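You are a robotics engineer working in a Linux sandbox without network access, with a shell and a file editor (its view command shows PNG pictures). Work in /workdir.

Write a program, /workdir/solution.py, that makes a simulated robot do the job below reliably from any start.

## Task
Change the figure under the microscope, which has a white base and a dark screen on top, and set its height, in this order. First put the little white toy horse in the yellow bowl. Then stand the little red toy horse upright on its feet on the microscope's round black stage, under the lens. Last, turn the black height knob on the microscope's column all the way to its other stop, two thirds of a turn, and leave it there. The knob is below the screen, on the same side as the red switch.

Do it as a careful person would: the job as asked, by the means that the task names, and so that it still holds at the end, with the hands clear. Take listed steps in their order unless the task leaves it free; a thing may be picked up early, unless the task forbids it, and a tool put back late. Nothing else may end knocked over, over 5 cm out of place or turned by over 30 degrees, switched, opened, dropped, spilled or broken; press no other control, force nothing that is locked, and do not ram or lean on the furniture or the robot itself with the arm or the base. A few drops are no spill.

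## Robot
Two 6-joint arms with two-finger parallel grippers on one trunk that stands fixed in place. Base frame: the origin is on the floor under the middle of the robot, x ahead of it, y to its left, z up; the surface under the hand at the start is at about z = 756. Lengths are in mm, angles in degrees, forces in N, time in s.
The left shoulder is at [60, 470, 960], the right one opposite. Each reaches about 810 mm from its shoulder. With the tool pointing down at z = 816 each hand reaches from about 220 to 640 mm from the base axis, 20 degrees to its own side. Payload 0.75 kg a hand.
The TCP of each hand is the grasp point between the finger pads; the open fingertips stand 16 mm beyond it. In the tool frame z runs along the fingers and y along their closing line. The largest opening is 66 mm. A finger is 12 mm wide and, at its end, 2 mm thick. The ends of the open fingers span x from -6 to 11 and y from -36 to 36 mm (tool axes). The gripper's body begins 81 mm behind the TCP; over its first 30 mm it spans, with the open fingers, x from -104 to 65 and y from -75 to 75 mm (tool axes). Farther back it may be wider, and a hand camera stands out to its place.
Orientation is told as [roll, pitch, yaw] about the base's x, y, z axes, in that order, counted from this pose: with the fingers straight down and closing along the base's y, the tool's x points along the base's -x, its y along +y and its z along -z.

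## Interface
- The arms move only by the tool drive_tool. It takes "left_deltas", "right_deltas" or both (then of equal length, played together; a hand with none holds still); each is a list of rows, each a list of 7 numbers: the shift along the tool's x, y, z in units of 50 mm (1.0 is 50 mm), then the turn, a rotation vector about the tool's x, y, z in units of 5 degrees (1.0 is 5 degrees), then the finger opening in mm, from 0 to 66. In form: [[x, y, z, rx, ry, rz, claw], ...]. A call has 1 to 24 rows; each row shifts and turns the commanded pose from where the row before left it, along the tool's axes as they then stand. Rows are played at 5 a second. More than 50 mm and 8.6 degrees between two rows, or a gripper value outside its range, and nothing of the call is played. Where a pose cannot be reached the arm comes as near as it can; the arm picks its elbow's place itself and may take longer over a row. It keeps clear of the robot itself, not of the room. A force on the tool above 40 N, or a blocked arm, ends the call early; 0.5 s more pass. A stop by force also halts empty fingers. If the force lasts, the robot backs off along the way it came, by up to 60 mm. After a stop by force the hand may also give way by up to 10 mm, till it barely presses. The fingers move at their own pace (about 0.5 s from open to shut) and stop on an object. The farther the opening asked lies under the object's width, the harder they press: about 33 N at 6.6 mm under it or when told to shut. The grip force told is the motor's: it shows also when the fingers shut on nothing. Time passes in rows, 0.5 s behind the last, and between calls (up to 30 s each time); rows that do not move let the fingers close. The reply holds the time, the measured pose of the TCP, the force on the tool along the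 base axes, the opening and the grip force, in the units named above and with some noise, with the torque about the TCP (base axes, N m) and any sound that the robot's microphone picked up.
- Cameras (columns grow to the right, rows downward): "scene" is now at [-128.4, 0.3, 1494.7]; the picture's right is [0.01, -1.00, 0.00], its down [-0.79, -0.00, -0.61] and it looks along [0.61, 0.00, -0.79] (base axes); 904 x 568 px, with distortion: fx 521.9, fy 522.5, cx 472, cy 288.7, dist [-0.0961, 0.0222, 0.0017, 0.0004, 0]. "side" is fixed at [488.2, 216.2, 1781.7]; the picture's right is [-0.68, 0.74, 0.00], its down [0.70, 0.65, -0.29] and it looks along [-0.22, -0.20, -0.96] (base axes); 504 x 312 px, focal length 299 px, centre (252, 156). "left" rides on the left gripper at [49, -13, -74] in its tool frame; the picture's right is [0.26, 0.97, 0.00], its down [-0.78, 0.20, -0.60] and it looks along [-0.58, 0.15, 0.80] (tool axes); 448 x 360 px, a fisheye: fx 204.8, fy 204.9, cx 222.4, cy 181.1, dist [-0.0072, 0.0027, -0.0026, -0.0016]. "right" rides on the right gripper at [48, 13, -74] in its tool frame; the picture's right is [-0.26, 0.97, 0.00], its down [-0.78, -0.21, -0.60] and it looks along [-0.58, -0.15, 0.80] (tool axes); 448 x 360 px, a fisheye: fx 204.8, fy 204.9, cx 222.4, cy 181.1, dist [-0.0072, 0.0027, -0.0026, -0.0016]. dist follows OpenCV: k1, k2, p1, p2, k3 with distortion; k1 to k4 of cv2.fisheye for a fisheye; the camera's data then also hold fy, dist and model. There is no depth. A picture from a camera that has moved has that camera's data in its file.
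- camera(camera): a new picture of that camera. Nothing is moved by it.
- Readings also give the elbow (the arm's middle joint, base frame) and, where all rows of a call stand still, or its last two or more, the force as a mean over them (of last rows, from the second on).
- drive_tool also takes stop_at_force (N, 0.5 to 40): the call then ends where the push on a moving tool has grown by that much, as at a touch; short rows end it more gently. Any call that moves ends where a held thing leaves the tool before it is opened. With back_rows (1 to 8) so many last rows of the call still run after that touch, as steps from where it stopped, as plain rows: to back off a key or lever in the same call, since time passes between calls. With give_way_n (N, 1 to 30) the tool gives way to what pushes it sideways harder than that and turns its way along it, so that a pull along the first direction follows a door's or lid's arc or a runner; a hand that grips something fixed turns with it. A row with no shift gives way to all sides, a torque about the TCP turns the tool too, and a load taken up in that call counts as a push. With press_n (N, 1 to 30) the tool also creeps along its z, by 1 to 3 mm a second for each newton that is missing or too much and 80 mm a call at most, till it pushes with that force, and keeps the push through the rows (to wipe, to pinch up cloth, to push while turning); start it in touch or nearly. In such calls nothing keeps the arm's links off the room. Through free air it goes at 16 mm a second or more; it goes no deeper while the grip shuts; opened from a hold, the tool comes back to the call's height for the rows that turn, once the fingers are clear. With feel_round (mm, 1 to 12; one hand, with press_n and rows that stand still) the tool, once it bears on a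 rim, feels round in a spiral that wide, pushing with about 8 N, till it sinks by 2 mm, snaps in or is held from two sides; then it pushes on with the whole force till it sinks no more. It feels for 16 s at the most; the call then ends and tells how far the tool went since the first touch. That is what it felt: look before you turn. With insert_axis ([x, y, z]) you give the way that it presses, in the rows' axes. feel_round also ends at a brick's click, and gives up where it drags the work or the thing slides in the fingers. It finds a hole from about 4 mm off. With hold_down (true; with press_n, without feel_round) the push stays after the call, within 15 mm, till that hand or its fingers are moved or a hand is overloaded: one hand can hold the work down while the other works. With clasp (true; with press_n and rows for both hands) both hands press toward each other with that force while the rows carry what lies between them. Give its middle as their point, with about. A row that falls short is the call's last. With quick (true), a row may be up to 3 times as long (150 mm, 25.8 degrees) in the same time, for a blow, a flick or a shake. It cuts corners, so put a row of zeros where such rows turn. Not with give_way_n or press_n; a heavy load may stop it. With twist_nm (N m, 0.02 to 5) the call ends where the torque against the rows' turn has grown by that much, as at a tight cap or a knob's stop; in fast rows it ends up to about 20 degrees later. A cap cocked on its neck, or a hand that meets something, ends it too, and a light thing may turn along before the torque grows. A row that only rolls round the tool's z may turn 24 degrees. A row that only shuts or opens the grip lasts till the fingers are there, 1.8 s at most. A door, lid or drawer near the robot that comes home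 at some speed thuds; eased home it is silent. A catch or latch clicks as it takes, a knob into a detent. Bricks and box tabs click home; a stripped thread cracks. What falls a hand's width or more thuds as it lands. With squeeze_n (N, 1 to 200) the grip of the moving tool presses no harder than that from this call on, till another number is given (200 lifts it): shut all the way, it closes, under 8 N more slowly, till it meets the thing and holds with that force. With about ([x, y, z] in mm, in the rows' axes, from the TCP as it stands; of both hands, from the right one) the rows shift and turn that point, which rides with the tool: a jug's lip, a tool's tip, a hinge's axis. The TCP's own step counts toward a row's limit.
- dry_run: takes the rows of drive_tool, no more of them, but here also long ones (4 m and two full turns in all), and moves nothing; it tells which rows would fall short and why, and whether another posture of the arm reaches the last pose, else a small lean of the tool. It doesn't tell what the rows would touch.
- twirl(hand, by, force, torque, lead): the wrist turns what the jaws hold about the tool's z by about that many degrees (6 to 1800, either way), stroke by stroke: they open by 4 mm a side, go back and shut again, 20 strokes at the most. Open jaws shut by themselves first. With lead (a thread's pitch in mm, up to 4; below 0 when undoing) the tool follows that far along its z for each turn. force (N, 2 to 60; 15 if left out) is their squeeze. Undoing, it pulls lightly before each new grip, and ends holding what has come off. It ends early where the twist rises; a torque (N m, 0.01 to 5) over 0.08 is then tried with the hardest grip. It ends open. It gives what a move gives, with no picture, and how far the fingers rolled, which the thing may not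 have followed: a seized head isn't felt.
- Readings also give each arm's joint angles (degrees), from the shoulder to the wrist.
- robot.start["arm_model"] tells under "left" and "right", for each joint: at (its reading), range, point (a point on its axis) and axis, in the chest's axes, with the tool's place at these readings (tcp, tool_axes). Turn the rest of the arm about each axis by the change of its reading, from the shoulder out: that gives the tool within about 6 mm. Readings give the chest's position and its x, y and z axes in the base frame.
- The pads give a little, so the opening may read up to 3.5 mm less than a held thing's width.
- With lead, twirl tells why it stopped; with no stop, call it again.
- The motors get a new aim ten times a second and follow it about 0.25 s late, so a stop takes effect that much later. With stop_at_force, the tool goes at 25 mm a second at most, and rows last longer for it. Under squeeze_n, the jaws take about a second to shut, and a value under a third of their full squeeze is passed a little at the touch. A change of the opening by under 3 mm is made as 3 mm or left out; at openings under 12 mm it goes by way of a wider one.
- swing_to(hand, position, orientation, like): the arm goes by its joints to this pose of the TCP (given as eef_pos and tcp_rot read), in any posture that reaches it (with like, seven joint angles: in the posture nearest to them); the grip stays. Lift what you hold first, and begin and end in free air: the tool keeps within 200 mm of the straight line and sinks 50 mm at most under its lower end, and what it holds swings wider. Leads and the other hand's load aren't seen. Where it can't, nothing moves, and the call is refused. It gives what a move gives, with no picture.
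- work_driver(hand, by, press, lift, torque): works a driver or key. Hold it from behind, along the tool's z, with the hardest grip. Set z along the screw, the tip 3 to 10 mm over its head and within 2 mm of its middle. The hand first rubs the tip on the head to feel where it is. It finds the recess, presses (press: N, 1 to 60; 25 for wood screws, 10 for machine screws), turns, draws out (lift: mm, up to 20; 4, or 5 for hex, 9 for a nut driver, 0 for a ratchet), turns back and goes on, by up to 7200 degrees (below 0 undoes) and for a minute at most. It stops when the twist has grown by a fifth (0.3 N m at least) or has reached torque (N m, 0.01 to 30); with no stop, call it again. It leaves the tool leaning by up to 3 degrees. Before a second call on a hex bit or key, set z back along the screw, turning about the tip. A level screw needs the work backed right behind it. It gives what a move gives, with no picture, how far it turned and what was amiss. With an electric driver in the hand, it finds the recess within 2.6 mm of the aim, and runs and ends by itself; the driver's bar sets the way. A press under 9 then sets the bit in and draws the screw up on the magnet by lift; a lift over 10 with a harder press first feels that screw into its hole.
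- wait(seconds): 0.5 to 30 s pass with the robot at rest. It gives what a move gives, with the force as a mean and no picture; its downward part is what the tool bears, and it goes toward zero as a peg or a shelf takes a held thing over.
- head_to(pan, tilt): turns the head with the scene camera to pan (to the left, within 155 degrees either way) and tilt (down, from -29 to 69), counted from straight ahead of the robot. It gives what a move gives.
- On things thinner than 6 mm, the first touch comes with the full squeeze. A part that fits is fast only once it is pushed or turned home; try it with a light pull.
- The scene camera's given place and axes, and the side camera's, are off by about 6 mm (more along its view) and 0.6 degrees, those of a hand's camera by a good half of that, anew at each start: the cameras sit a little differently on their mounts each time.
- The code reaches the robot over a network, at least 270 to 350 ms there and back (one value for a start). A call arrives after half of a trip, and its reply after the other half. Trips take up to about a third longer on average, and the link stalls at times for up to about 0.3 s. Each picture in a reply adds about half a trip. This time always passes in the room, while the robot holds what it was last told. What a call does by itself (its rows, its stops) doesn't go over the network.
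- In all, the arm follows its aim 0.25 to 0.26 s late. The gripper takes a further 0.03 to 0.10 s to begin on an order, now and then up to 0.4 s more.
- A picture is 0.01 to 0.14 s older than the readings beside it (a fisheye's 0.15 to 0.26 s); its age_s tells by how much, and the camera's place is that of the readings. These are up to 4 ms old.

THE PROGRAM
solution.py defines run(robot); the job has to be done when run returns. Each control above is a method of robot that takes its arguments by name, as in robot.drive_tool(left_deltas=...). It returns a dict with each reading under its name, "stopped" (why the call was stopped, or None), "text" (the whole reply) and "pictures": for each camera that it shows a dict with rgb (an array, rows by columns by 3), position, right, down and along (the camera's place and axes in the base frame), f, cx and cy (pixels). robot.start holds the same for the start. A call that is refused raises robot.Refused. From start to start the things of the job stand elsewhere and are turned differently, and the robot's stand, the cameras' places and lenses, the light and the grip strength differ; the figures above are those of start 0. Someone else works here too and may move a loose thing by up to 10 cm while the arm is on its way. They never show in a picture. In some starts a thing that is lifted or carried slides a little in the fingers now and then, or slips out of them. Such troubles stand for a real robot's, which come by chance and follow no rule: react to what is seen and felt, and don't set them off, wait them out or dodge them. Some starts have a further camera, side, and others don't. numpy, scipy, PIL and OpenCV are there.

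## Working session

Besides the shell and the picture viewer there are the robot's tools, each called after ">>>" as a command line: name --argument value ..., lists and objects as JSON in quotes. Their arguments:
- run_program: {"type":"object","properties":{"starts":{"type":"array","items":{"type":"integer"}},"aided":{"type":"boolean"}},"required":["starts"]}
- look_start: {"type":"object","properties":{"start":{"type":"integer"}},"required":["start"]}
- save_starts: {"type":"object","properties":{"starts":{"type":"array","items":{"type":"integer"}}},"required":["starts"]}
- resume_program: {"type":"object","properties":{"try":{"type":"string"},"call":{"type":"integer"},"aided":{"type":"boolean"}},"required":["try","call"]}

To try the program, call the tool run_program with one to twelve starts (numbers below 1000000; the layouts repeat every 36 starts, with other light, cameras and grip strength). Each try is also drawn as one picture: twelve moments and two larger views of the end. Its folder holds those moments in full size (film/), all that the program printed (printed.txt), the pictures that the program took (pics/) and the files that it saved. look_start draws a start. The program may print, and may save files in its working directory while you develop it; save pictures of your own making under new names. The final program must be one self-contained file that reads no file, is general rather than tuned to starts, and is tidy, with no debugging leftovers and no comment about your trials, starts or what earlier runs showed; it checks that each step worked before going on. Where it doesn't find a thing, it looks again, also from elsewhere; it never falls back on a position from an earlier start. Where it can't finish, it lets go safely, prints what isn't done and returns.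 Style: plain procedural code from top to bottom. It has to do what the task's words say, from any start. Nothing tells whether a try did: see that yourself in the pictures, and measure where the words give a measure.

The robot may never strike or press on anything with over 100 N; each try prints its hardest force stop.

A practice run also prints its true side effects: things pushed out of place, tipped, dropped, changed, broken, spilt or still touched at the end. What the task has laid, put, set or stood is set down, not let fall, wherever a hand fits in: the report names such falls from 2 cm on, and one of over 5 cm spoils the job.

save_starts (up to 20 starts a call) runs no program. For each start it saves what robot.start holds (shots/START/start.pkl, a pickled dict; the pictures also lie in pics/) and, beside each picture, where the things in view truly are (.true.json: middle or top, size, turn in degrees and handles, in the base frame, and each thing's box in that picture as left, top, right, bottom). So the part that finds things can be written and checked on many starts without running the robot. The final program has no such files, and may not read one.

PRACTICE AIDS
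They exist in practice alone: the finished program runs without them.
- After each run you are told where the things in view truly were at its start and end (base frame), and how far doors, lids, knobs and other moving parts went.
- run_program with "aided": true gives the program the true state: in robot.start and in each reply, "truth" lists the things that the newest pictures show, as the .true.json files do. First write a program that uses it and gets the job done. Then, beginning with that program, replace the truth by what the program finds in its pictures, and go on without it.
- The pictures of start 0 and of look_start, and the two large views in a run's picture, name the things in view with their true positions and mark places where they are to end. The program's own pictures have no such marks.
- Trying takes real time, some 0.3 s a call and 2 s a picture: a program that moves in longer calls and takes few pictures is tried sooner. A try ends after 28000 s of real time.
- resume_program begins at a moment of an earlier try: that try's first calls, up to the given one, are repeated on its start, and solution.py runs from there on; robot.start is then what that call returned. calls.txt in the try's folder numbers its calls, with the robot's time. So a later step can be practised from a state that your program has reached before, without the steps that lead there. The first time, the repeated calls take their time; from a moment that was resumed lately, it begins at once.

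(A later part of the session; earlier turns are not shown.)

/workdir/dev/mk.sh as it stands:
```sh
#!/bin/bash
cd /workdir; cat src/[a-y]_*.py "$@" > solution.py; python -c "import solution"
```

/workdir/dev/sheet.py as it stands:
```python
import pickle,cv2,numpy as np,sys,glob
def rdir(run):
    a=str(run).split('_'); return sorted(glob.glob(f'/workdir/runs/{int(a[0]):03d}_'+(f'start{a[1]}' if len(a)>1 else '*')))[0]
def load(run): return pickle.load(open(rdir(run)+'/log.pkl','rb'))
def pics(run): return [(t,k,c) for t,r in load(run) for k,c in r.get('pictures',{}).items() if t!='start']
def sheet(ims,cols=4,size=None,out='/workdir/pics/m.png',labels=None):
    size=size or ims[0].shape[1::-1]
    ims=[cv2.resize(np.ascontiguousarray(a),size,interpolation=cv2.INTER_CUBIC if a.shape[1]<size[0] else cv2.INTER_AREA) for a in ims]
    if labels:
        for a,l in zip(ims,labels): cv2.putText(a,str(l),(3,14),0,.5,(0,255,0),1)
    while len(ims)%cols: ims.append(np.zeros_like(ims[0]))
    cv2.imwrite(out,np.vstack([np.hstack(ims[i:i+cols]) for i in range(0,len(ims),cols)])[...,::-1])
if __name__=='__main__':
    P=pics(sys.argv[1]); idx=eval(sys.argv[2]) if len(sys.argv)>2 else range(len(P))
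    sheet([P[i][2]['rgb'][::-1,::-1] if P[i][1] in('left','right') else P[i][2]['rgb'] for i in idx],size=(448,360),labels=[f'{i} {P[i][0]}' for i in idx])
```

>>> run_program --starts '[25218,25219,25220,25221,25222,25223,25224,25225]'

```text
start 25218: the program ran to its end; ended at 273 s after 97 calls; force stops 0; side effects: none; picture: runs/028_start25218/film.png
truly, at the start (base frame, mm): toy horse middle [441.0, -22.0, 795.0], turned 90.0 degrees; trinket bowl middle [426.0, 257.0, 782.0], turned -121.0 degrees; toy horse middle [389.0, -192.0, 779.0], turned -74.0 degrees; coin microscope stage top [441.0, -27.0, 772.0], turned -120.0 degrees; coin microscope focus dial middle [472.0, -83.0, 908.0], turned to 0.0 degrees (shut 0.0, open 240.0); coin microscope middle [462.0, -40.0, 901.0], turned -120.0 degrees; coin microscope lamp switch middle [380.0, -59.0, 777.0], turned to -0.0 degrees (shut 0.0, open 40.0); coin microscope plug middle [555.0, 110.0, 777.0], turned 89.0 degrees; coin microscope cord middle [598.0, 35.0, 770.0]; model lorry middle [620.0, 200.0, 776.0], turned 110.0 degrees; desk lamp arm middle [596.0, -134.0, 1292.0], turned to 0.1 degrees (shut -15.0, open 35.0); calculator zero key middle [702.0, 128.0, 771.0], slid to -0.0 (shut 0.0, open 2.0); calculator point key middle [702.0, 106.0, 771.0], slid to -0.0 (shut 0.0, open 2.0); calculator equals key middle [702.0, 84.0, 771.0], slid to -0.0 (shut 0.0, open 2.0)
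truly, at the end (base frame, mm): toy horse middle [428.0, 273.0, 786.0], turned 95.0 degrees; trinket bowl middle [426.0, 257.0, 782.0], turned -121.0 degrees; toy horse middle [434.0, -29.0, 795.0], turned -170.0 degrees; coin microscope stage top [441.0, -27.0, 772.0], turned -119.0 degrees; coin microscope focus dial middle [473.0, -83.0, 908.0], turned to 240.0 degrees (shut 0.0, open 240.0)
truly, parts that move: coin microscope focus dial turns from 0 (shut) to 240 (open) degrees: 0 at the start, 0 to 240 on the way, 240 at the end; coin microscope lamp switch turns from 0 (shut) to 40 (open) degrees: -0 at the start, -0 to -0 on the way, -0 at the end; desk lamp arm turns from -15 (shut) to 35 (open) degrees: 0.1 at the start, 0.1 to 0.1 on the way, 0.1 at the end; calculator zero key slides from 0 (shut) to 2 (open) mm: -0 at the start, -0 to -0 on the way, -0 at the end; calculator point key slides from 0 (shut) to 2 (open) mm: -0 at the start, -0 to -0 on the way, -0 at the end; calculator equals key slides from 0 (shut) to 2 (open) mm: -0 at the start, -0 to -0 on the way, -0 at the end; calculator plus key slides from 0 (shut) to 2 (open) mm: -0 at the start, -0 to -0 on the way, -0 at the end; calculator two key slides from 0 (shut) to 2 (open) mm: -0 at the start, -0 to -0 on the way, -0 at the end
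Done: the white horse is in the bowl, the red one on the stage, the knob at its other stop.

start 25219: the program ran to its end; ended at 292 s after 109 calls; force stops 0; side effects: none; picture: runs/028_start25219/film.png
truly, at the start (base frame, mm): toy horse middle [441.0, -22.0, 795.0], turned 90.0 degrees; trinket bowl middle [387.0, 274.0, 782.0], turned -140.0 degrees; toy horse middle [387.0, -246.0, 779.0], turned 138.0 degrees; coin microscope stage top [441.0, -27.0, 772.0], turned -120.0 degrees; coin microscope focus dial middle [472.0, -83.0, 908.0], turned to 0.0 degrees (shut 0.0, open 240.0); coin microscope middle [462.0, -40.0, 901.0], turned -120.0 degrees; coin microscope lamp switch middle [380.0, -59.0, 777.0], turned to -0.0 degrees (shut 0.0, open 40.0); coin microscope plug middle [555.0, 110.0, 777.0], turned 89.0 degrees; desk lamp arm middle [596.0, -134.0, 1292.0], turned to 0.1 degrees (shut -15.0, open 35.0); rubber stamp middle [670.0, -150.0, 795.0], turned 100.0 degrees; coin microscope cord middle [598.0, 35.0, 770.0]; model lorry middle [620.0, 200.0, 776.0], turned 110.0 degrees; desk lamp middle [605.0, -450.0, 1041.0], turned 90.0 degrees; desk lamp switch middle [642.0, -420.0, 783.0], turned to -0.0 degrees (shut 0.0, open 40.0); ink pad middle [670.0, -29.0, 764.0], turned 91.0 degrees
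truly, at the end (base frame, mm): toy horse middle [395.0, 286.0, 786.0], turned 59.0 degrees; trinket bowl middle [387.0, 274.0, 782.0], turned -140.0 degrees; toy horse middle [436.0, -29.0, 795.0], turned -163.0 degrees; coin microscope stage top [441.0, -28.0, 772.0], turned -120.0 degrees; coin microscope focus dial middle [472.0, -84.0, 908.0], turned to 240.0 degrees (shut 0.0, open 240.0)
truly, parts that move: coin microscope focus dial turns from 0 (shut) to 240 (open) degrees: 0 at the start, 0 to 240 on the way, 240 at the end; coin microscope lamp switch turns from 0 (shut) to 40 (open) degrees: -0 at the start, -0 to -0 on the way, -0 at the end; desk lamp arm turns from -15 (shut) to 35 (open) degrees: 0.1 at the start, 0.1 to 0.1 on the way, 0.1 at the end; desk lamp switch turns from 0 (shut) to 40 (open) degrees: -0 at the start, -0 to -0 on the way, -0 at the end; calculator equals key slides from 0 (shut) to 2 (open) mm: -0 at the start, -0 to -0 on the way, -0 at the end; calculator plus key slides from 0 (shut) to 2 (open) mm: -0 at the start, -0 to -0 on the way, -0 at the end; calculator point key slides from 0 (shut) to 2 (open) mm: -0 at the start, -0 to -0 on the way, -0 at the end; calculator zero key slides from 0 (shut) to 2 (open) mm: -0 at the start, -0 to -0 on the way, -0 at the end
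Done: the white horse is in the bowl, the red one on the stage, the knob at its other stop.

start 25220: the program ran to its end; ended at 349 s after 113 calls; force stops 0; side effects: none; picture: runs/028_start25220/film.png
truly, at the start (base frame, mm): toy horse middle [441.0, -72.0, 795.0], turned 90.0 degrees; trinket bowl middle [393.0, 113.0, 782.0], turned 7.0 degrees; toy horse middle [448.0, -253.0, 779.0], turned -49.0 degrees; coin microscope stage top [441.0, -77.0, 772.0], turned -120.0 degrees; coin microscope focus dial middle [472.0, -133.0, 908.0], turned to 0.0 degrees (shut 0.0, open 240.0); coin microscope middle [462.0, -90.0, 901.0], turned -120.0 degrees; coin microscope lamp switch middle [380.0, -109.0, 777.0], turned to -0.0 degrees (shut 0.0, open 40.0); desk lamp arm middle [596.0, -184.0, 1292.0], turned to 0.1 degrees (shut -15.0, open 35.0); coin microscope plug middle [555.0, 60.0, 777.0], turned 89.0 degrees; rubber stamp middle [670.0, -200.0, 795.0], turned 100.0 degrees; coin microscope cord middle [598.0, -15.0, 770.0]
truly, at the end (base frame, mm): toy horse middle [398.0, 125.0, 786.0], turned 69.0 degrees; trinket bowl middle [393.0, 114.0, 782.0], turned 5.0 degrees; toy horse middle [449.0, -78.0, 795.0], turned -5.0 degrees; coin microscope stage top [443.0, -79.0, 772.0], turned -119.0 degrees; coin microscope focus dial middle [475.0, -135.0, 908.0], turned to 240.0 degrees (shut 0.0, open 240.0)
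truly, parts that move: coin microscope focus dial turns from 0 (shut) to 240 (open) degrees: 0 at the start, 0 to 240 on the way, 240 at the end; coin microscope lamp switch turns from 0 (shut) to 40 (open) degrees: -0 at the start, -0 to -0 on the way, -0 at the end; desk lamp arm turns from -15 (shut) to 35 (open) degrees: 0.1 at the start, 0.1 to 0.1 on the way, 0.1 at the end; calculator zero key slides from 0 (shut) to 2 (open) mm: -0 at the start, -0 to -0 on the way, -0 at the end; calculator point key slides from 0 (shut) to 2 (open) mm: -0 at the start, -0 to -0 on the way, -0 at the end; calculator equals key slides from 0 (shut) to 2 (open) mm: -0 at the start, -0 to -0 on the way, -0 at the end; calculator plus key slides from 0 (shut) to 2 (open) mm: -0 at the start, -0 to -0 on the way, -0 at the end; calculator one key slides from 0 (shut) to 2 (open) mm: -0 at the start, -0 to -0 on the way, -0 at the end
Done: the white horse is in the bowl, the red one on the stage, the knob at its other stop.

start 25221: the program ran to its end; ended at 282 s after 109 calls; force stops 0; side effects: none; picture: runs/028_start25221/film.png
truly, at the start (base frame, mm): toy horse middle [441.0, -22.0, 795.0], turned 90.0 degrees; trinket bowl middle [406.0, 147.0, 782.0], turned 98.0 degrees; toy horse middle [410.0, -315.0, 779.0], turned -132.0 degrees; coin microscope stage top [441.0, -27.0, 772.0], turned -120.0 degrees; coin microscope focus dial middle [472.0, -83.0, 908.0], turned to 0.0 degrees (shut 0.0, open 240.0); coin microscope middle [462.0, -40.0, 901.0], turned -120.0 degrees; coin microscope lamp switch middle [380.0, -59.0, 777.0], turned to -0.0 degrees (shut 0.0, open 40.0); coin microscope plug middle [555.0, 110.0, 777.0],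 turned 89.0 degrees; desk lamp arm middle [596.0, -134.0, 1292.0], turned to 0.1 degrees (shut -15.0, open 35.0); coin microscope cord middle [598.0, 35.0, 770.0]; model lorry middle [620.0, 200.0, 776.0], turned 110.0 degrees; rubber stamp middle [670.0, -150.0, 795.0], turned 100.0 degrees; desk lamp middle [605.0, -450.0, 1041.0], turned 90.0 degrees; desk lamp switch middle [642.0, -420.0, 783.0], turned to -0.0 degrees (shut 0.0, open 40.0); ink pad middle [670.0, -29.0, 764.0], turned 91.0 degrees
truly, at the end (base frame, mm): toy horse middle [411.0, 149.0, 772.0], turned 142.0 degrees; trinket bowl middle [407.0, 146.0, 782.0], turned 96.0 degrees; toy horse middle [436.0, -29.0, 795.0], turned -166.0 degrees; coin microscope stage top [441.0, -28.0, 772.0], turned -119.0 degrees; coin microscope focus dial middle [473.0, -84.0, 908.0], turned to 240.0 degrees (shut 0.0, open 240.0)
truly, parts that move: coin microscope focus dial turns from 0 (shut) to 240 (open) degrees: 0 at the start, 0 to 240 on the way, 240 at the end; coin microscope lamp switch turns from 0 (shut) to 40 (open) degrees: -0 at the start, -0 to -0 on the way, -0 at the end; desk lamp arm turns from -15 (shut) to 35 (open) degrees: 0.1 at the start, 0.1 to 0.1 on the way, 0.1 at the end; desk lamp switch turns from 0 (shut) to 40 (open) degrees: -0 at the start, -0 to -0 on the way, -0 at the end; calculator zero key slides from 0 (shut) to 2 (open) mm: -0 at the start, -0 to -0 on the way, -0 at the end; calculator point key slides from 0 (shut) to 2 (open) mm: -0 at the start, -0 to -0 on the way, -0 at the end; calculator equals key slides from 0 (shut) to 2 (open) mm: -0 at the start, -0 to -0 on the way, -0 at the end; calculator plus key slides from 0 (shut) to 2 (open) mm: -0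 at the start, -0 to -0 on the way, -0 at the end
Done: the white horse is in the bowl, the red one on the stage, the knob at its other stop.

start 25222: the program ran to its end; ended at 308 s after 114 calls; force stops 0; side effects: none; picture: runs/028_start25222/film.png
truly, at the start (base frame, mm): toy horse middle [491.0, -22.0, 795.0], turned 90.0 degrees; trinket bowl middle [442.0, 208.0, 782.0], turned -118.0 degrees; toy horse middle [412.0, -234.0, 779.0], turned -66.0 degrees; coin microscope stage top [491.0, -27.0, 772.0], turned -120.0 degrees; coin microscope focus dial middle [522.0, -83.0, 908.0], turned to 0.0 degrees (shut 0.0, open 240.0); coin microscope middle [512.0, -40.0, 901.0], turned -120.0 degrees; coin microscope lamp switch middle [430.0, -59.0, 777.0], turned to -0.0 degrees (shut 0.0, open 40.0); coin microscope plug middle [605.0, 110.0, 777.0], turned 89.0 degrees; coin microscope cord middle [648.0, 35.0, 770.0]; desk lamp arm middle [646.0, -134.0, 1292.0], turned to 0.1 degrees (shut -15.0, open 35.0); model lorry middle [670.0, 200.0, 776.0], turned 110.0 degrees
truly, at the end (base frame, mm): toy horse middle [449.0, 221.0, 786.0], turned 67.0 degrees; trinket bowl middle [443.0, 208.0, 782.0], turned -118.0 degrees; toy horse middle [485.0, -29.0, 795.0], turned -164.0 degrees; coin microscope stage top [492.0, -27.0, 772.0], turned -120.0 degrees; coin microscope focus dial middle [523.0, -84.0, 908.0], turned to 240.0 degrees (shut 0.0, open 240.0)
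truly, parts that move: coin microscope focus dial turns from 0 (shut) to 240 (open) degrees: 0 at the start, 0 to 240 on the way, 240 at the end; coin microscope lamp switch turns from 0 (shut) to 40 (open) degrees: -0 at the start, -0 to -0 on the way, -0 at the end; desk lamp arm turns from -15 (shut) to 35 (open) degrees: 0.1 at the start, 0.1 to 0.1 on the way, 0.1 at the end; calculator point key slides from 0 (shut) to 2 (open) mm: -0 at the start, -0 to -0 on the way, -0 at the end; calculator equals key slides from 0 (shut) to 2 (open) mm: -0 at the start, -0 to -0 on the way, -0 at the end; calculator zero key slides from 0 (shut) to 2 (open) mm: -0 at the start, -0 to -0 on the way, -0 at the end; calculator plus key slides from 0 (shut) to 2 (open) mm: -0 at the start, -0 to -0 on the way, -0 at the end; calculator two key slides from 0 (shut) to 2 (open) mm: -0 at the start, -0 to -0 on the way, -0 at the end
Done: the white horse is in the bowl, the red one on the stage, the knob at its other stop.

start 25223: the program ran to its end; ended at 304 s after 105 calls; force stops 0; side effects: none; picture: runs/028_start25223/film.png
truly, at the start (base frame, mm): toy horse middle [441.0, -22.0, 795.0], turned 90.0 degrees; trinket bowl middle [412.0, 267.0, 782.0], turned 126.0 degrees; toy horse middle [455.0, -296.0, 779.0], turned -113.0 degrees; coin microscope stage top [441.0, -27.0, 772.0], turned -120.0 degrees; coin microscope focus dial middle [472.0, -83.0, 908.0], turned to 0.0 degrees (shut 0.0, open 240.0); coin microscope middle [462.0, -40.0, 901.0], turned -120.0 degrees; coin microscope lamp switch middle [380.0, -59.0, 777.0], turned to -0.0 degrees (shut 0.0, open 40.0); desk lamp arm middle [596.0, -134.0, 1292.0], turned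 to 0.1 degrees (shut -15.0, open 35.0); coin microscope plug middle [555.0, 110.0, 777.0], turned 89.0 degrees; coin microscope cord middle [598.0, 35.0, 770.0]; rubber stamp middle [670.0, -150.0, 795.0], turned 100.0 degrees
truly, at the end (base frame, mm): toy horse middle [411.0, 283.0, 786.0], turned 98.0 degrees; trinket bowl middle [412.0, 267.0, 782.0], turned 126.0 degrees; toy horse middle [438.0, -29.0, 795.0], turned -180.0 degrees; coin microscope stage top [442.0, -29.0, 772.0], turned -119.0 degrees; coin microscope focus dial middle [474.0, -85.0, 908.0], turned to 240.0 degrees (shut 0.0, open 240.0)
truly, parts that move: coin microscope focus dial turns from 0 (shut) to 240 (open) degrees: 0 at the start, 0 to 240 on the way, 240 at the end; coin microscope lamp switch turns from 0 (shut) to 40 (open) degrees: -0 at the start, -0 to -0 on the way, -0 at the end; desk lamp arm turns from -15 (shut) to 35 (open) degrees: 0.1 at the start, 0.1 to 0.1 on the way, 0.1 at the end; calculator point key slides from 0 (shut) to 2 (open) mm: -0 at the start, -0 to -0 on the way, -0 at the end; calculator zero key slides from 0 (shut) to 2 (open) mm: -0 at the start, -0 to -0 on the way, -0 at the end; calculator equals key slides from 0 (shut) to 2 (open) mm: -0 at the start, -0 to -0 on the way, -0 at the end; calculator plus key slides from 0 (shut) to 2 (open) mm: -0 at the start, -0 to -0 on the way, -0 at the end; calculator two key slides from 0 (shut) to 2 (open) mm: -0 at the start, -0 to -0 on the way, -0 at the end
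Done: the white horse is in the bowl, the red one on the stage, the knob at its other stop.

start 25224: the program ran to its end; ended at 286 s after 113 calls; force stops 0; side effects: none; picture: runs/028_start25224/film.png
truly, at the start (base frame, mm): toy horse middle [491.0, 28.0, 795.0], turned 90.0 degrees; trinket bowl middle [526.0, 276.0, 782.0], turned -128.0 degrees; toy horse middle [526.0, -154.0, 779.0], turned 75.0 degrees; coin microscope stage top [491.0, 23.0, 772.0], turned -120.0 degrees; coin microscope focus dial middle [522.0, -33.0, 908.0], turned to 0.0 degrees (shut 0.0, open 240.0); coin microscope middle [512.0, 10.0, 901.0], turned -120.0 degrees; coin microscope lamp switch middle [430.0, -9.0, 777.0], turned to -0.0 degrees (shut 0.0, open 40.0); coin microscope plug middle [605.0, 160.0, 777.0], turned 89.0 degrees; model lorry middle [670.0, 250.0, 776.0], turned 110.0 degrees; coin microscope cord middle [648.0, 85.0, 770.0]; desk lamp arm middle [646.0, -84.0, 1292.0], turned to 0.1 degrees (shut -15.0, open 35.0)
truly, at the end (base frame, mm): toy horse middle [520.0, 286.0, 786.0], turned 115.0 degrees; trinket bowl middle [526.0, 276.0, 782.0], turned -128.0 degrees; toy horse middle [496.0, 24.0, 795.0], turned 4.0 degrees; coin microscope stage top [491.0, 23.0, 772.0], turned -120.0 degrees; coin microscope focus dial middle [522.0, -33.0, 908.0], turned to 240.0 degrees (shut 0.0, open 240.0)
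truly, parts that move: coin microscope focus dial turns from 0 (shut) to 240 (open) degrees: 0 at the start, 0 to 240 on the way, 240 at the end; coin microscope lamp switch turns from 0 (shut) to 40 (open) degrees: -0 at the start, -0 to -0 on the way, -0 at the end; desk lamp arm turns from -15 (shut) to 35 (open) degrees: 0.1 at the start, 0.1 to 0.1 on the way, 0.1 at the end; calculator zero key slides from 0 (shut) to 2 (open) mm: -0 at the start, -0 to -0 on the way, -0 at the end; calculator point key slides from 0 (shut) to 2 (open) mm: -0 at the start, -0 to -0 on the way, -0 at the end; calculator equals key slides from 0 (shut) to 2 (open) mm: -0 at the start, -0 to -0 on the way, -0 at the end; calculator one key slides from 0 (shut) to 2 (open) mm: -0 at the start, -0 to -0 on the way, -0 at the end; calculator plus key slides from 0 (shut) to 2 (open) mm: -0 at the start, -0 to -0 on the way, -0 at the end
Done: the white horse is in the bowl, the red one on the stage, the knob at its other stop.

start 25225: the program ran to its end; ended at 293 s after 105 calls; force stops 0; side effects: none; picture: runs/028_start25225/film.png
truly, at the start (base frame, mm): toy horse middle [441.0, -22.0, 795.0], turned 90.0 degrees; trinket bowl middle [419.0, 202.0, 782.0], turned 57.0 degrees; toy horse middle [484.0, -345.0, 779.0], turned -118.0 degrees; coin microscope stage top [441.0, -27.0, 772.0], turned -120.0 degrees; coin microscope focus dial middle [472.0, -83.0, 908.0], turned to 0.0 degrees (shut 0.0, open 240.0); coin microscope middle [462.0, -40.0, 901.0], turned -120.0 degrees; coin microscope lamp switch middle [380.0, -59.0, 777.0], turned to -0.0 degrees (shut 0.0, open 40.0); desk lamp arm middle [596.0, -134.0, 1292.0], turned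 to 0.1 degrees (shut -15.0, open 35.0); coin microscope plug middle [555.0, 110.0, 777.0], turned 89.0 degrees; coin microscope cord middle [598.0, 35.0, 770.0]; rubber stamp middle [670.0, -150.0, 795.0], turned 100.0 degrees
truly, at the end (base frame, mm): toy horse middle [416.0, 217.0, 786.0], turned 98.0 degrees; trinket bowl middle [419.0, 203.0, 782.0], turned 55.0 degrees; toy horse middle [437.0, -28.0, 795.0], turned -165.0 degrees; coin microscope stage top [441.0, -28.0, 772.0], turned -119.0 degrees; coin microscope focus dial middle [472.0, -84.0, 908.0], turned to 240.0 degrees (shut 0.0, open 240.0)
truly, parts that move: coin microscope focus dial turns from 0 (shut) to 240 (open) degrees: 0 at the start, 0 to 240 on the way, 240 at the end; coin microscope lamp switch turns from 0 (shut) to 40 (open) degrees: -0 at the start, -0 to -0 on the way, -0 at the end; desk lamp arm turns from -15 (shut) to 35 (open) degrees: 0.1 at the start, 0.1 to 0.1 on the way, 0.1 at the end; calculator point key slides from 0 (shut) to 2 (open) mm: -0 at the start, -0 to -0 on the way, -0 at the end; calculator zero key slides from 0 (shut) to 2 (open) mm: -0 at the start, -0 to -0 on the way, -0 at the end; calculator equals key slides from 0 (shut) to 2 (open) mm: -0 at the start, -0 to -0 on the way, -0 at the end; calculator plus key slides from 0 (shut) to 2 (open) mm: -0 at the start, -0 to -0 on the way, -0 at the end; calculator two key slides from 0 (shut) to 2 (open) mm: -0 at the start, -0 to -0 on the way, -0 at the end
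Done: the white horse is in the bowl, the red one on the stage, the knob at its other stop.
```

```bash
cd /workdir; dev/mk.sh; wc -l solution.py; grep -n -i -E "open\(|pickle|truth|development|XX|start[0-9]" solution.py; tail -62 solution.py; md5sum solution.py
```

```text
1365 solution.py
# ---------------------------------------------------------------- the whole job

ATTEMPTS = 10


def get_ready(job):
    """Move both hands out of the head camera's way, and look round."""
    for arm in job.arms.values():
        play(job, arm, [rest_pose(arm)])
        anchor_command(job, arm)
    survey(job)


def back_out(job, arm):
    """After a mishap, feel whether the horse is still held, or else let go; then back away."""
    set_fingers(job, arm, 0 if arm.held is not None else max(arm.opening, 32))
    withdraw(job, arm)
    if arm.held is None:
        park(job, arm)


def give_up(job):
    """Set down what is held and take the hands away."""
    for arm in job.arms.values():
        back_out(job, arm)
        if arm.held is not None:
            put_on_desk(job, arm)
            park(job, arm)


def persist(job, step):
    """Try a step till it has worked, and tell whether it did."""
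    for attempt in range(ATTEMPTS):
        try:
            if attempt and job.clutter is not None:
                for arm in job.arms.values():
                    back_out(job, arm)
                survey(job)
            step(job)
            return True
        except (RuntimeError, ValueError, cv2.error, job.robot.Refused) as trouble:
            print(f"Trouble: {trouble}")
    return False


def run(robot):
    arms = {name: make_arm(robot.start, name) for name in ("left", "right")}
    job = SimpleNamespace(robot=robot, arms=arms, scope=None, clutter=None, places={}, horse=None,
                          dead_ends=[], knob_sense=None, random=np.random.default_rng(0))
    steps = [(get_ready, "finding the things"),
             (put_white_in_bowl, "putting the white horse in the bowl"),
             (stand_red_on_stage, "standing the red horse on the stage"),
             (turn_knob, "turning the knob to its other stop"),
             (put_white_in_bowl, "seeing that the white horse is still in the bowl"),
             (check_red, "seeing that the red horse still stands")]
    for index, (step, _) in enumerate(steps):
        if not persist(job, step):
            if index:
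                persist(job, give_up)
            print("Not done:", "; ".join(words for _, words in steps[index:]))
            return
    print("Done: the white horse is in the bowl, the red one on the stage, the knob at its other stop.")
53bfe047dee9b07cc76b84ae15e3c87b  solution.py
```

>>> run_program --starts '[26,27,28,29,30,31,32,33,34,35]'

```text
start 26: the program ran to its end; ended at 303 s after 100 calls; force stops 0; side effects: none; picture: runs/029_start26/film.png
truly, at the start (base frame, mm): toy horse middle [491.0, -72.0, 795.0], turned 90.0 degrees; trinket bowl middle [431.0, 260.0, 782.0], turned -120.0 degrees; toy horse middle [415.0, -352.0, 779.0], turned 107.0 degrees; coin microscope stage top [491.0, -77.0, 772.0], turned -120.0 degrees; coin microscope focus dial middle [522.0, -133.0, 908.0], turned to 0.0 degrees (shut 0.0, open 240.0); coin microscope middle [512.0, -90.0, 901.0], turned -120.0 degrees; desk lamp arm middle [646.0, -184.0, 1292.0], turned to 0.1 degrees (shut -15.0, open 35.0); coin microscope lamp switch middle [430.0, -109.0, 777.0], turned to -0.0 degrees (shut 0.0, open 40.0); coin microscope plug middle [605.0, 60.0, 777.0], turned 89.0 degrees
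truly, at the end (base frame, mm): toy horse middle [439.0, 273.0, 786.0], turned 56.0 degrees; trinket bowl middle [431.0, 260.0, 782.0], turned -120.0 degrees; toy horse middle [499.0, -79.0, 795.0], turned -2.0 degrees; coin microscope stage top [492.0, -79.0, 772.0], turned -119.0 degrees; coin microscope focus dial middle [524.0, -134.0, 908.0], turned to 240.0 degrees (shut 0.0, open 240.0)
truly, parts that move: coin microscope focus dial turns from 0 (shut) to 240 (open) degrees: 0 at the start, 0 to 240 on the way, 240 at the end; desk lamp arm turns from -15 (shut) to 35 (open) degrees: 0.1 at the start, 0.1 to 0.1 on the way, 0.1 at the end; coin microscope lamp switch turns from 0 (shut) to 40 (open) degrees: -0 at the start, -0 to -0 on the way, -0 at the end; calculator zero key slides from 0 (shut) to 2 (open) mm: -0 at the start, -0 to -0 on the way, -0 at the end; calculator point key slides from 0 (shut) to 2 (open) mm: -0 at the start, -0 to -0 on the way, -0 at the end; calculator plus key slides from 0 (shut) to 2 (open) mm: -0 at the start, -0 to -0 on the way, -0 at the end; calculator equals key slides from 0 (shut) to 2 (open) mm: -0 at the start, -0 to -0 on the way, -0 at the end; calculator minus key slides from 0 (shut) to 2 (open) mm: -0 at the start, -0 to -0 on the way, -0 at the end
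Done: the white horse is in the bowl, the red one on the stage, the knob at its other stop.

start 27: the program ran to its end; ended at 299 s after 108 calls; force stops 0; side effects: none; picture: runs/029_start27/film.png
truly, at the start (base frame, mm): toy horse middle [441.0, -72.0, 795.0], turned 90.0 degrees; trinket bowl middle [411.0, 170.0, 782.0], turned -9.0 degrees; toy horse middle [500.0, -344.0, 779.0], turned -155.0 degrees; coin microscope stage top [441.0, -77.0, 772.0], turned -120.0 degrees; coin microscope focus dial middle [472.0, -133.0, 908.0], turned to 0.0 degrees (shut 0.0, open 240.0); coin microscope middle [462.0, -89.0, 901.0], turned -120.0 degrees; coin microscope lamp switch middle [380.0, -108.0, 777.0], turned to -0.0 degrees (shut 0.0, open 40.0); desk lamp arm middle [596.0, -184.0, 1292.0], turned to 0.1 degrees (shut -15.0, open 35.0); coin microscope plug middle [555.0, 60.0, 777.0], turned 89.0 degrees; coin microscope cord middle [598.0, -15.0, 770.0]; model lorry middle [620.0, 150.0, 776.0], turned 110.0 degrees
truly, at the end (base frame, mm): toy horse middle [409.0, 180.0, 786.0], turned 89.0 degrees; trinket bowl middle [411.0, 170.0, 782.0], turned -9.0 degrees; toy horse middle [431.0, -76.0, 795.0], turned 170.0 degrees; coin microscope stage top [441.0, -77.0, 772.0], turned -120.0 degrees; coin microscope focus dial middle [472.0, -134.0, 908.0], turned to 240.0 degrees (shut 0.0, open 240.0)
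truly, parts that move: coin microscope focus dial turns from 0 (shut) to 240 (open) degrees: 0 at the start, 0 to 240 on the way, 240 at the end; coin microscope lamp switch turns from 0 (shut) to 40 (open) degrees: -0 at the start, -0 to -0 on the way, -0 at the end; desk lamp arm turns from -15 (shut) to 35 (open) degrees: 0.1 at the start, 0.1 to 0.1 on the way, 0.1 at the end; calculator zero key slides from 0 (shut) to 2 (open) mm: -0 at the start, -0 to -0 on the way, -0 at the end; calculator point key slides from 0 (shut) to 2 (open) mm: -0 at the start, -0 to -0 on the way, -0 at the end; calculator equals key slides from 0 (shut) to 2 (open) mm: -0 at the start, -0 to -0 on the way, -0 at the end; calculator plus key slides from 0 (shut) to 2 (open) mm: -0 at the start, -0 to -0 on the way, -0 at the end; calculator one key slides from 0 (shut) to 2 (open) mm: -0 at the start, -0 to -0 on the way, -0 at the end
Done: the white horse is in the bowl, the red one on the stage, the knob at its other stop.

start 28: the program ran to its end; ended at 292 s after 104 calls; force stops 0; side effects: none; picture: runs/029_start28/film.png
truly, at the start (base frame, mm): toy horse middle [441.0, 28.0, 795.0], turned 90.0 degrees; trinket bowl middle [343.0, 210.0, 782.0], turned 116.0 degrees; toy horse middle [286.0, -194.0, 779.0], turned 120.0 degrees; coin microscope stage top [441.0, 23.0, 772.0], turned -120.0 degrees; coin microscope focus dial middle [472.0, -33.0, 908.0], turned to 0.0 degrees (shut 0.0, open 240.0); coin microscope middle [462.0, 10.0, 901.0], turned -120.0 degrees; coin microscope lamp switch middle [380.0, -9.0, 777.0], turned to -0.0 degrees (shut 0.0, open 40.0); coin microscope plug middle [555.0, 160.0, 777.0], turned 89.0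 degrees; coin microscope cord middle [598.0, 85.0, 770.0]; desk lamp arm middle [596.0, -84.0, 1292.0], turned to 0.1 degrees (shut -15.0, open 35.0); model lorry middle [620.0, 250.0, 776.0], turned 110.0 degrees
truly, at the end (base frame, mm): toy horse middle [342.0, 221.0, 786.0], turned 86.0 degrees; trinket bowl middle [343.0, 210.0, 782.0], turned 116.0 degrees; toy horse middle [447.0, 24.0, 795.0], turned -1.0 degrees; coin microscope stage top [441.0, 23.0, 772.0], turned -119.0 degrees; coin microscope focus dial middle [473.0, -33.0, 908.0], turned to 240.0 degrees (shut 0.0, open 240.0)
truly, parts that move: coin microscope focus dial turns from 0 (shut) to 240 (open) degrees: 0 at the start, 0 to 240 on the way, 240 at the end; coin microscope lamp switch turns from 0 (shut) to 40 (open) degrees: -0 at the start, -0 to -0 on the way, -0 at the end; desk lamp arm turns from -15 (shut) to 35 (open) degrees: 0.1 at the start, 0.1 to 0.1 on the way, 0.1 at the end; calculator zero key slides from 0 (shut) to 2 (open) mm: -0 at the start, -0 to -0 on the way, -0 at the end; calculator point key slides from 0 (shut) to 2 (open) mm: -0 at the start, -0 to -0 on the way, -0 at the end; calculator equals key slides from 0 (shut) to 2 (open) mm: -0 at the start, -0 to -0 on the way, -0 at the end; calculator one key slides from 0 (shut) to 2 (open) mm: -0 at the start, -0 to -0 on the way, -0 at the end; calculator two key slides from 0 (shut) to 2 (open) mm: -0 at the start, -0 to -0 on the way, -0 at the end
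Done: the white horse is in the bowl, the red one on the stage, the knob at its other stop.

start 29: the program ran to its end; ended at 300 s after 109 calls; force stops 0; side effects: none; picture: runs/029_start29/film.png
truly, at the start (base frame, mm): toy horse middle [441.0, -22.0, 795.0], turned 90.0 degrees; trinket bowl middle [400.0, 302.0, 782.0], turned 116.0 degrees; toy horse middle [480.0, -303.0, 779.0], turned 166.0 degrees; coin microscope stage top [441.0, -27.0, 772.0], turned -120.0 degrees; coin microscope focus dial middle [472.0, -83.0, 908.0], turned to 0.0 degrees (shut 0.0, open 240.0); coin microscope middle [462.0, -39.0, 901.0], turned -120.0 degrees; coin microscope lamp switch middle [380.0, -58.0, 777.0], turned to -0.0 degrees (shut 0.0, open 40.0); desk lamp arm middle [596.0, -134.0, 1292.0], turned to 0.1 degrees (shut -15.0, open 35.0); coin microscope plug middle [555.0, 110.0, 777.0], turned 89.0 degrees; coin microscope cord middle [598.0, 35.0, 770.0]
truly, at the end (base frame, mm): toy horse middle [405.0, 311.0, 786.0], turned 63.0 degrees; trinket bowl middle [400.0, 302.0, 782.0], turned 115.0 degrees; toy horse middle [436.0, -30.0, 795.0], turned 180.0 degrees; coin microscope stage top [442.0, -29.0, 772.0], turned -119.0 degrees; coin microscope focus dial middle [473.0, -84.0, 908.0], turned to 240.0 degrees (shut 0.0, open 240.0)
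truly, parts that move: coin microscope focus dial turns from 0 (shut) to 240 (open) degrees: 0 at the start, 0 to 240 on the way, 240 at the end; coin microscope lamp switch turns from 0 (shut) to 40 (open) degrees: -0 at the start, -0 to -0 on the way, -0 at the end; desk lamp arm turns from -15 (shut) to 35 (open) degrees: 0.1 at the start, 0.1 to 0.1 on the way, 0.1 at the end; calculator equals key slides from 0 (shut) to 2 (open) mm: -0 at the start, -0 to -0 on the way, -0 at the end; calculator point key slides from 0 (shut) to 2 (open) mm: -0 at the start, -0 to -0 on the way, -0 at the end; calculator plus key slides from 0 (shut) to 2 (open) mm: -0 at the start, -0 to -0 on the way, -0 at the end; calculator zero key slides from 0 (shut) to 2 (open) mm: -0 at the start, -0 to -0 on the way, -0 at the end; calculator three key slides from 0 (shut) to 2 (open) mm: -0 at the start, -0 to -0 on the way, -0 at the end
Done: the white horse is in the bowl, the red one on the stage, the knob at its other stop.

start 30: the program ran to its end; ended at 270 s after 95 calls; force stops 0; side effects: none; picture: runs/029_start30/film.png
truly, at the start (base frame, mm): toy horse middle [491.0, -72.0, 795.0], turned 90.0 degrees; trinket bowl middle [455.0, 196.0, 782.0], turned -99.0 degrees; toy horse middle [379.0, -263.0, 779.0], turned -98.0 degrees; coin microscope stage top [491.0, -77.0, 772.0], turned -120.0 degrees; coin microscope focus dial middle [522.0, -133.0, 908.0], turned to 0.0 degrees (shut 0.0, open 240.0); coin microscope middle [512.0, -90.0, 901.0], turned -120.0 degrees; coin microscope lamp switch middle [430.0, -109.0, 777.0], turned to -0.0 degrees (shut 0.0, open 40.0); coin microscope plug middle [605.0, 60.0, 777.0], turned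 89.0 degrees; desk lamp arm middle [646.0, -184.0, 1292.0], turned to 0.1 degrees (shut -15.0, open 35.0); model lorry middle [670.0, 150.0, 776.0], turned 110.0 degrees; coin microscope cord middle [648.0, -15.0, 770.0]
truly, at the end (base frame, mm): toy horse middle [463.0, 209.0, 786.0], turned 64.0 degrees; trinket bowl middle [456.0, 198.0, 782.0], turned -102.0 degrees; toy horse middle [489.0, -77.0, 795.0], turned -180.0 degrees; coin microscope stage top [493.0, -78.0, 772.0], turned -119.0 degrees; coin microscope focus dial middle [525.0, -134.0, 908.0], turned to 240.0 degrees (shut 0.0, open 240.0)
truly, parts that move: coin microscope focus dial turns from 0 (shut) to 240 (open) degrees: 0 at the start, 0 to 240 on the way, 240 at the end; coin microscope lamp switch turns from 0 (shut) to 40 (open) degrees: -0 at the start, -0 to -0 on the way, -0 at the end; desk lamp arm turns from -15 (shut) to 35 (open) degrees: 0.1 at the start, 0.1 to 0.1 on the way, 0.1 at the end; calculator plus key slides from 0 (shut) to 2 (open) mm: -0 at the start, -0 to -0 on the way, -0 at the end; calculator equals key slides from 0 (shut) to 2 (open) mm: -0 at the start, -0 to -0 on the way, -0 at the end; calculator point key slides from 0 (shut) to 2 (open) mm: -0 at the start, -0 to -0 on the way, -0 at the end; calculator zero key slides from 0 (shut) to 2 (open) mm: -0 at the start, -0 to -0 on the way, -0 at the end; calculator minus key slides from 0 (shut) to 2 (open) mm: -0 at the start, -0 to -0 on the way, -0 at the end
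Done: the white horse is in the bowl, the red one on the stage, the knob at its other stop.

start 31: the program ran to its end; ended at 307 s after 112 calls; force stops 0; side effects: none; picture: runs/029_start31/film.png
truly, at the start (base frame, mm): toy horse middle [391.0, -72.0, 795.0], turned 90.0 degrees; trinket bowl middle [434.0, 230.0, 782.0], turned -143.0 degrees; toy horse middle [353.0, -276.0, 779.0], turned 43.0 degrees; coin microscope stage top [391.0, -77.0, 772.0], turned -120.0 degrees; coin microscope focus dial middle [422.0, -133.0, 908.0], turned to 0.0 degrees (shut 0.0, open 240.0); coin microscope middle [412.0, -90.0, 901.0], turned -120.0 degrees; desk lamp arm middle [546.0, -184.0, 1292.0], turned to 0.1 degrees (shut -15.0, open 35.0); coin microscope lamp switch middle [330.0, -109.0, 777.0], turned to -0.0 degrees (shut 0.0, open 40.0); coin microscope plug middle [505.0, 60.0, 777.0], turned 89.0 degrees; coin microscope cord middle [548.0, -15.0, 770.0]; model lorry middle [570.0, 150.0, 776.0], turned 110.0 degrees
truly, at the end (base frame, mm): toy horse middle [436.0, 246.0, 786.0], turned 87.0 degrees; trinket bowl middle [434.0, 230.0, 782.0], turned -144.0 degrees; toy horse middle [399.0, -79.0, 795.0], turned -2.0 degrees; coin microscope stage top [392.0, -79.0, 772.0], turned -119.0 degrees; coin microscope focus dial middle [423.0, -135.0, 908.0], turned to 240.0 degrees (shut 0.0, open 240.0); desk lamp middle [555.0, -500.0, 1041.0], turned 90.0 degrees
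truly, parts that move: coin microscope focus dial turns from 0 (shut) to 240 (open) degrees: 0 at the start, 0 to 240 on the way, 240 at the end; desk lamp arm turns from -15 (shut) to 35 (open) degrees: 0.1 at the start, 0.1 to 0.1 on the way, 0.1 at the end; coin microscope lamp switch turns from 0 (shut) to 40 (open) degrees: -0 at the start, -0 to -0 on the way, -0 at the end; desk lamp switch turns from 0 (shut) to 40 (open) degrees: -0 at the start, -0 to -0 on the way, -0 at the end; calculator equals key slides from 0 (shut) to 2 (open) mm: -0 at the start, -0 to -0 on the way, -0 at the end; calculator point key slides from 0 (shut) to 2 (open) mm: -0 at the start, -0 to -0 on the way, -0 at the end; calculator plus key slides from 0 (shut) to 2 (open) mm: -0 at the start, -0 to -0 on the way, -0 at the end; calculator zero key slides from 0 (shut) to 2 (open) mm: -0 at the start, -0 to -0 on the way, -0 at the end
Done: the white horse is in the bowl, the red one on the stage, the knob at its other stop.

start 32: the program ran to its end; ended at 282 s after 104 calls; force stops 0; side effects: none; picture: runs/029_start32/film.png
truly, at the start (base frame, mm): toy horse middle [441.0, -22.0, 795.0], turned 90.0 degrees; trinket bowl middle [387.0, 170.0, 782.0], turned 13.0 degrees; toy horse middle [449.0, -353.0, 779.0], turned -19.0 degrees; coin microscope stage top [441.0, -27.0, 772.0], turned -120.0 degrees; coin microscope focus dial middle [472.0, -83.0, 908.0], turned to 0.0 degrees (shut 0.0, open 240.0); coin microscope middle [462.0, -40.0, 901.0], turned -120.0 degrees; coin microscope lamp switch middle [380.0, -59.0, 777.0], turned to -0.0 degrees (shut 0.0, open 40.0); desk lamp arm middle [596.0, -134.0, 1292.0], turned to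 0.1 degrees (shut -15.0, open 35.0); coin microscope plug middle [555.0, 110.0, 777.0], turned 89.0 degrees; coin microscope cord middle [598.0, 35.0, 770.0]; rubber stamp middle [670.0, -150.0, 795.0], turned 100.0 degrees
truly, at the end (base frame, mm): toy horse middle [388.0, 185.0, 786.0], turned 88.0 degrees; trinket bowl middle [387.0, 170.0, 782.0], turned 13.0 degrees; toy horse middle [448.0, -31.0, 795.0], turned -1.0 degrees; coin microscope stage top [443.0, -30.0, 772.0], turned -119.0 degrees; coin microscope focus dial middle [475.0, -86.0, 908.0], turned to 240.0 degrees (shut 0.0, open 240.0)
truly, parts that move: coin microscope focus dial turns from 0 (shut) to 240 (open) degrees: 0 at the start, 0 to 240 on the way, 240 at the end; coin microscope lamp switch turns from 0 (shut) to 40 (open) degrees: -0 at the start, -0 to -0 on the way, -0 at the end; desk lamp arm turns from -15 (shut) to 35 (open) degrees: 0.1 at the start, 0.1 to 0.1 on the way, 0.1 at the end; calculator equals key slides from 0 (shut) to 2 (open) mm: -0 at the start, -0 to -0 on the way, -0 at the end; calculator point key slides from 0 (shut) to 2 (open) mm: -0 at the start, -0 to -0 on the way, -0 at the end; calculator plus key slides from 0 (shut) to 2 (open) mm: -0 at the start, -0 to -0 on the way, -0 at the end; calculator zero key slides from 0 (shut) to 2 (open) mm: -0 at the start, -0 to -0 on the way, -0 at the end; calculator two key slides from 0 (shut) to 2 (open) mm: -0 at the start, -0 to -0 on the way, -0 at the end
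Done: the white horse is in the bowl, the red one on the stage, the knob at its other stop.

start 33: the program ran to its end; ended at 270 s after 101 calls; force stops 0; side effects: none; picture: runs/029_start33/film.png
truly, at the start (base frame, mm): toy horse middle [491.0, 28.0, 795.0], turned 90.0 degrees; trinket bowl middle [519.0, 291.0, 782.0], turned -128.0 degrees; toy horse middle [457.0, -228.0, 779.0], turned 169.0 degrees; coin microscope stage top [491.0, 23.0, 772.0], turned -120.0 degrees; coin microscope focus dial middle [522.0, -33.0, 908.0], turned to 0.0 degrees (shut 0.0, open 240.0); coin microscope middle [512.0, 10.0, 901.0], turned -120.0 degrees; coin microscope lamp switch middle [430.0, -9.0, 777.0], turned to -0.0 degrees (shut 0.0, open 40.0); desk lamp arm middle [646.0, -84.0, 1292.0], turned to 0.1 degrees (shut -15.0, open 35.0); coin microscope plug middle [605.0, 160.0, 777.0], turned 89.0 degrees; coin microscope cord middle [648.0, 85.0, 770.0]; rubber stamp middle [720.0, -100.0, 795.0], turned 100.0 degrees
truly, at the end (base frame, mm): toy horse middle [512.0, 301.0, 786.0], turned 112.0 degrees; trinket bowl middle [519.0, 291.0, 782.0], turned -128.0 degrees; toy horse middle [487.0, 22.0, 795.0], turned -163.0 degrees; coin microscope stage top [491.0, 22.0, 772.0], turned -119.0 degrees; coin microscope focus dial middle [523.0, -34.0, 908.0], turned to 240.0 degrees (shut 0.0, open 240.0)
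truly, parts that move: coin microscope focus dial turns from 0 (shut) to 240 (open) degrees: 0 at the start, 0 to 240 on the way, 240 at the end; coin microscope lamp switch turns from 0 (shut) to 40 (open) degrees: -0 at the start, -0 to -0 on the way, -0 at the end; desk lamp arm turns from -15 (shut) to 35 (open) degrees: 0.1 at the start, 0.1 to 0.1 on the way, 0.1 at the end; calculator zero key slides from 0 (shut) to 2 (open) mm: -0 at the start, -0 to -0 on the way, -0 at the end; calculator point key slides from 0 (shut) to 2 (open) mm: -0 at the start, -0 to -0 on the way, -0 at the end; calculator equals key slides from 0 (shut) to 2 (open) mm: -0 at the start, -0 to -0 on the way, -0 at the end; calculator one key slides from 0 (shut) to 2 (open) mm: -0 at the start, -0 to -0 on the way, -0 at the end; calculator two key slides from 0 (shut) to 2 (open) mm: -0 at the start, -0 to -0 on the way, -0 at the end
Done: the white horse is in the bowl, the red one on the stage, the knob at its other stop.

start 34: the program ran to its end; ended at 284 s after 102 calls; force stops 0; side effects: none; picture: runs/029_start34/film.png
truly, at the start (base frame, mm): toy horse middle [441.0, -22.0, 795.0], turned 90.0 degrees; trinket bowl middle [346.0, 317.0, 782.0], turned -109.0 degrees; toy horse middle [371.0, -326.0, 779.0], turned -130.0 degrees; coin microscope stage top [441.0, -27.0, 772.0], turned -120.0 degrees; coin microscope focus dial middle [472.0, -83.0, 908.0], turned to 0.0 degrees (shut 0.0, open 240.0); coin microscope middle [462.0, -39.0, 901.0], turned -120.0 degrees; coin microscope lamp switch middle [380.0, -58.0, 777.0], turned to -0.0 degrees (shut 0.0, open 40.0); desk lamp arm middle [596.0, -134.0, 1292.0], turned to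 0.1 degrees (shut -15.0, open 35.0); coin microscope plug middle [555.0, 110.0, 777.0], turned 89.0 degrees; rubber stamp middle [670.0, -150.0, 795.0], turned 100.0 degrees; coin microscope cord middle [598.0, 35.0, 770.0]; desk lamp middle [605.0, -450.0, 1041.0], turned 90.0 degrees; desk lamp switch middle [642.0, -420.0, 783.0], turned to -0.0 degrees (shut 0.0, open 40.0); model lorry middle [620.0, 200.0, 776.0], turned 110.0 degrees; ink pad middle [670.0, -29.0, 764.0], turned 91.0 degrees; mug middle [770.0, -250.0, 803.0], turned -70.0 degrees
truly, at the end (base frame, mm): toy horse middle [350.0, 330.0, 786.0], turned 57.0 degrees; trinket bowl middle [346.0, 317.0, 782.0], turned -109.0 degrees; toy horse middle [435.0, -26.0, 795.0], turned -171.0 degrees; coin microscope stage top [441.0, -27.0, 772.0], turned -119.0 degrees; coin microscope focus dial middle [472.0, -83.0, 908.0], turned to 240.0 degrees (shut 0.0, open 240.0)
truly, parts that move: coin microscope focus dial turns from 0 (shut) to 240 (open) degrees: 0 at the start, 0 to 240 on the way, 240 at the end; coin microscope lamp switch turns from 0 (shut) to 40 (open) degrees: -0 at the start, -0 to -0 on the way, -0 at the end; desk lamp arm turns from -15 (shut) to 35 (open) degrees: 0.1 at the start, 0.1 to 0.1 on the way, 0.1 at the end; desk lamp switch turns from 0 (shut) to 40 (open) degrees: -0 at the start, -0 to -0 on the way, -0 at the end; calculator point key slides from 0 (shut) to 2 (open) mm: -0 at the start, -0 to -0 on the way, -0 at the end; calculator zero key slides from 0 (shut) to 2 (open) mm: -0 at the start, -0 to -0 on the way, -0 at the end; calculator equals key slides from 0 (shut) to 2 (open) mm: -0 at the start, -0 to -0 on the way, -0 at the end; calculator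 plus key slides from 0 (shut) to 2 (open) mm: -0 at the start, -0 to -0 on the way, -0 at the end
Done: the white horse is in the bowl, the red one on the stage, the knob at its other stop.

start 35: the program ran to its end; ended at 279 s after 97 calls; force stops 0; side effects: none; picture: runs/029_start35/film.png
truly, at the start (base frame, mm): toy horse middle [441.0, -22.0, 795.0], turned 90.0 degrees; trinket bowl middle [369.0, 285.0, 782.0], turned 96.0 degrees; toy horse middle [317.0, -203.0, 779.0], turned -21.0 degrees; coin microscope stage top [441.0, -27.0, 772.0], turned -120.0 degrees; coin microscope focus dial middle [472.0, -83.0, 908.0], turned to 0.0 degrees (shut 0.0, open 240.0); coin microscope middle [462.0, -40.0, 901.0], turned -120.0 degrees; coin microscope lamp switch middle [380.0, -59.0, 777.0], turned to -0.0 degrees (shut 0.0, open 40.0); coin microscope plug middle [555.0, 110.0, 777.0], turned 89.0 degrees; desk lamp arm middle [596.0, -134.0, 1292.0], turned to 0.1 degrees (shut -15.0, open 35.0); coin microscope cord middle [598.0, 35.0, 770.0]; model lorry middle [620.0, 200.0, 776.0], turned 110.0 degrees; calculator equals key middle [702.0, 84.0, 771.0], slid to -0.0 (shut 0.0, open 2.0); calculator plus key middle [702.0, 62.0, 771.0], slid to -0.0 (shut 0.0, open 2.0)
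truly, at the end (base frame, mm): toy horse middle [373.0, 293.0, 786.0], turned 65.0 degrees; trinket bowl middle [369.0, 285.0, 782.0], turned 96.0 degrees; toy horse middle [435.0, -29.0, 795.0], turned -160.0 degrees; coin microscope stage top [442.0, -28.0, 772.0], turned -119.0 degrees; coin microscope focus dial middle [474.0, -84.0, 908.0], turned to 240.0 degrees (shut 0.0, open 240.0)
truly, parts that move: coin microscope focus dial turns from 0 (shut) to 240 (open) degrees: 0 at the start, 0 to 240 on the way, 240 at the end; coin microscope lamp switch turns from 0 (shut) to 40 (open) degrees: -0 at the start, -0 to -0 on the way, -0 at the end; desk lamp arm turns from -15 (shut) to 35 (open) degrees: 0.1 at the start, 0.1 to 0.1 on the way, 0.1 at the end; calculator equals key slides from 0 (shut) to 2 (open) mm: -0 at the start, -0 to -0 on the way, -0 at the end; calculator plus key slides from 0 (shut) to 2 (open) mm: -0 at the start, -0 to -0 on the way, -0 at the end; calculator point key slides from 0 (shut) to 2 (open) mm: -0 at the start, -0 to -0 on the way, -0 at the end; calculator zero key slides from 0 (shut) to 2 (open) mm: -0 at the start, -0 to -0 on the way, -0 at the end; calculator three key slides from 0 (shut) to 2 (open) mm: -0 at the start, -0 to -0 on the way, -0 at the end
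Done: the white horse is in the bowl, the red one on the stage, the knob at its other stop.
```

```bash
cd /workdir/dev; cat > w5.py <<'E'
from dv import *
st={26:(491,-77),27:(441,-77),28:(441,23),29:(441,-27),30:(491,-77),31:(391,-77),32:(441,-27),33:(491,23),34:(441,-27),35:(441,-27)}
A=[];B=[]
for s,xy in st.items():
    d=f'/workdir/runs/029_start{s}/pics/'
    f=sorted(glob.glob(d+'*scene.png'))[-1]; im=cv2.imread(f)[...,::-1]
    p=np.array([xy[0]+128,xy[1]+120,790-1495.]); al=np.array([.643,0,-.766]); dn=np.array([-.766,0,-.643])
    A.append(cv2.getRectSubPix(np.ascontiguousarray(im),(300,200),(float(465-522*p[1]/(p@al)),float(286+522*(p@dn)/(p@al)))))
    B.append(cv2.imread(sorted(glob.glob(d+'*right.png'))[-1])[::-1,::-1,::-1][60:360])
sheet(A[:5]+B[:5]+A[5:]+B[5:],5,(360,240),labels=list(st)[:5]*2+list(st)[5:]*2)
E
python w5.py; md5sum ../solution.py
```

```text
53bfe047dee9b07cc76b84ae15e3c87b  ../solution.py
```

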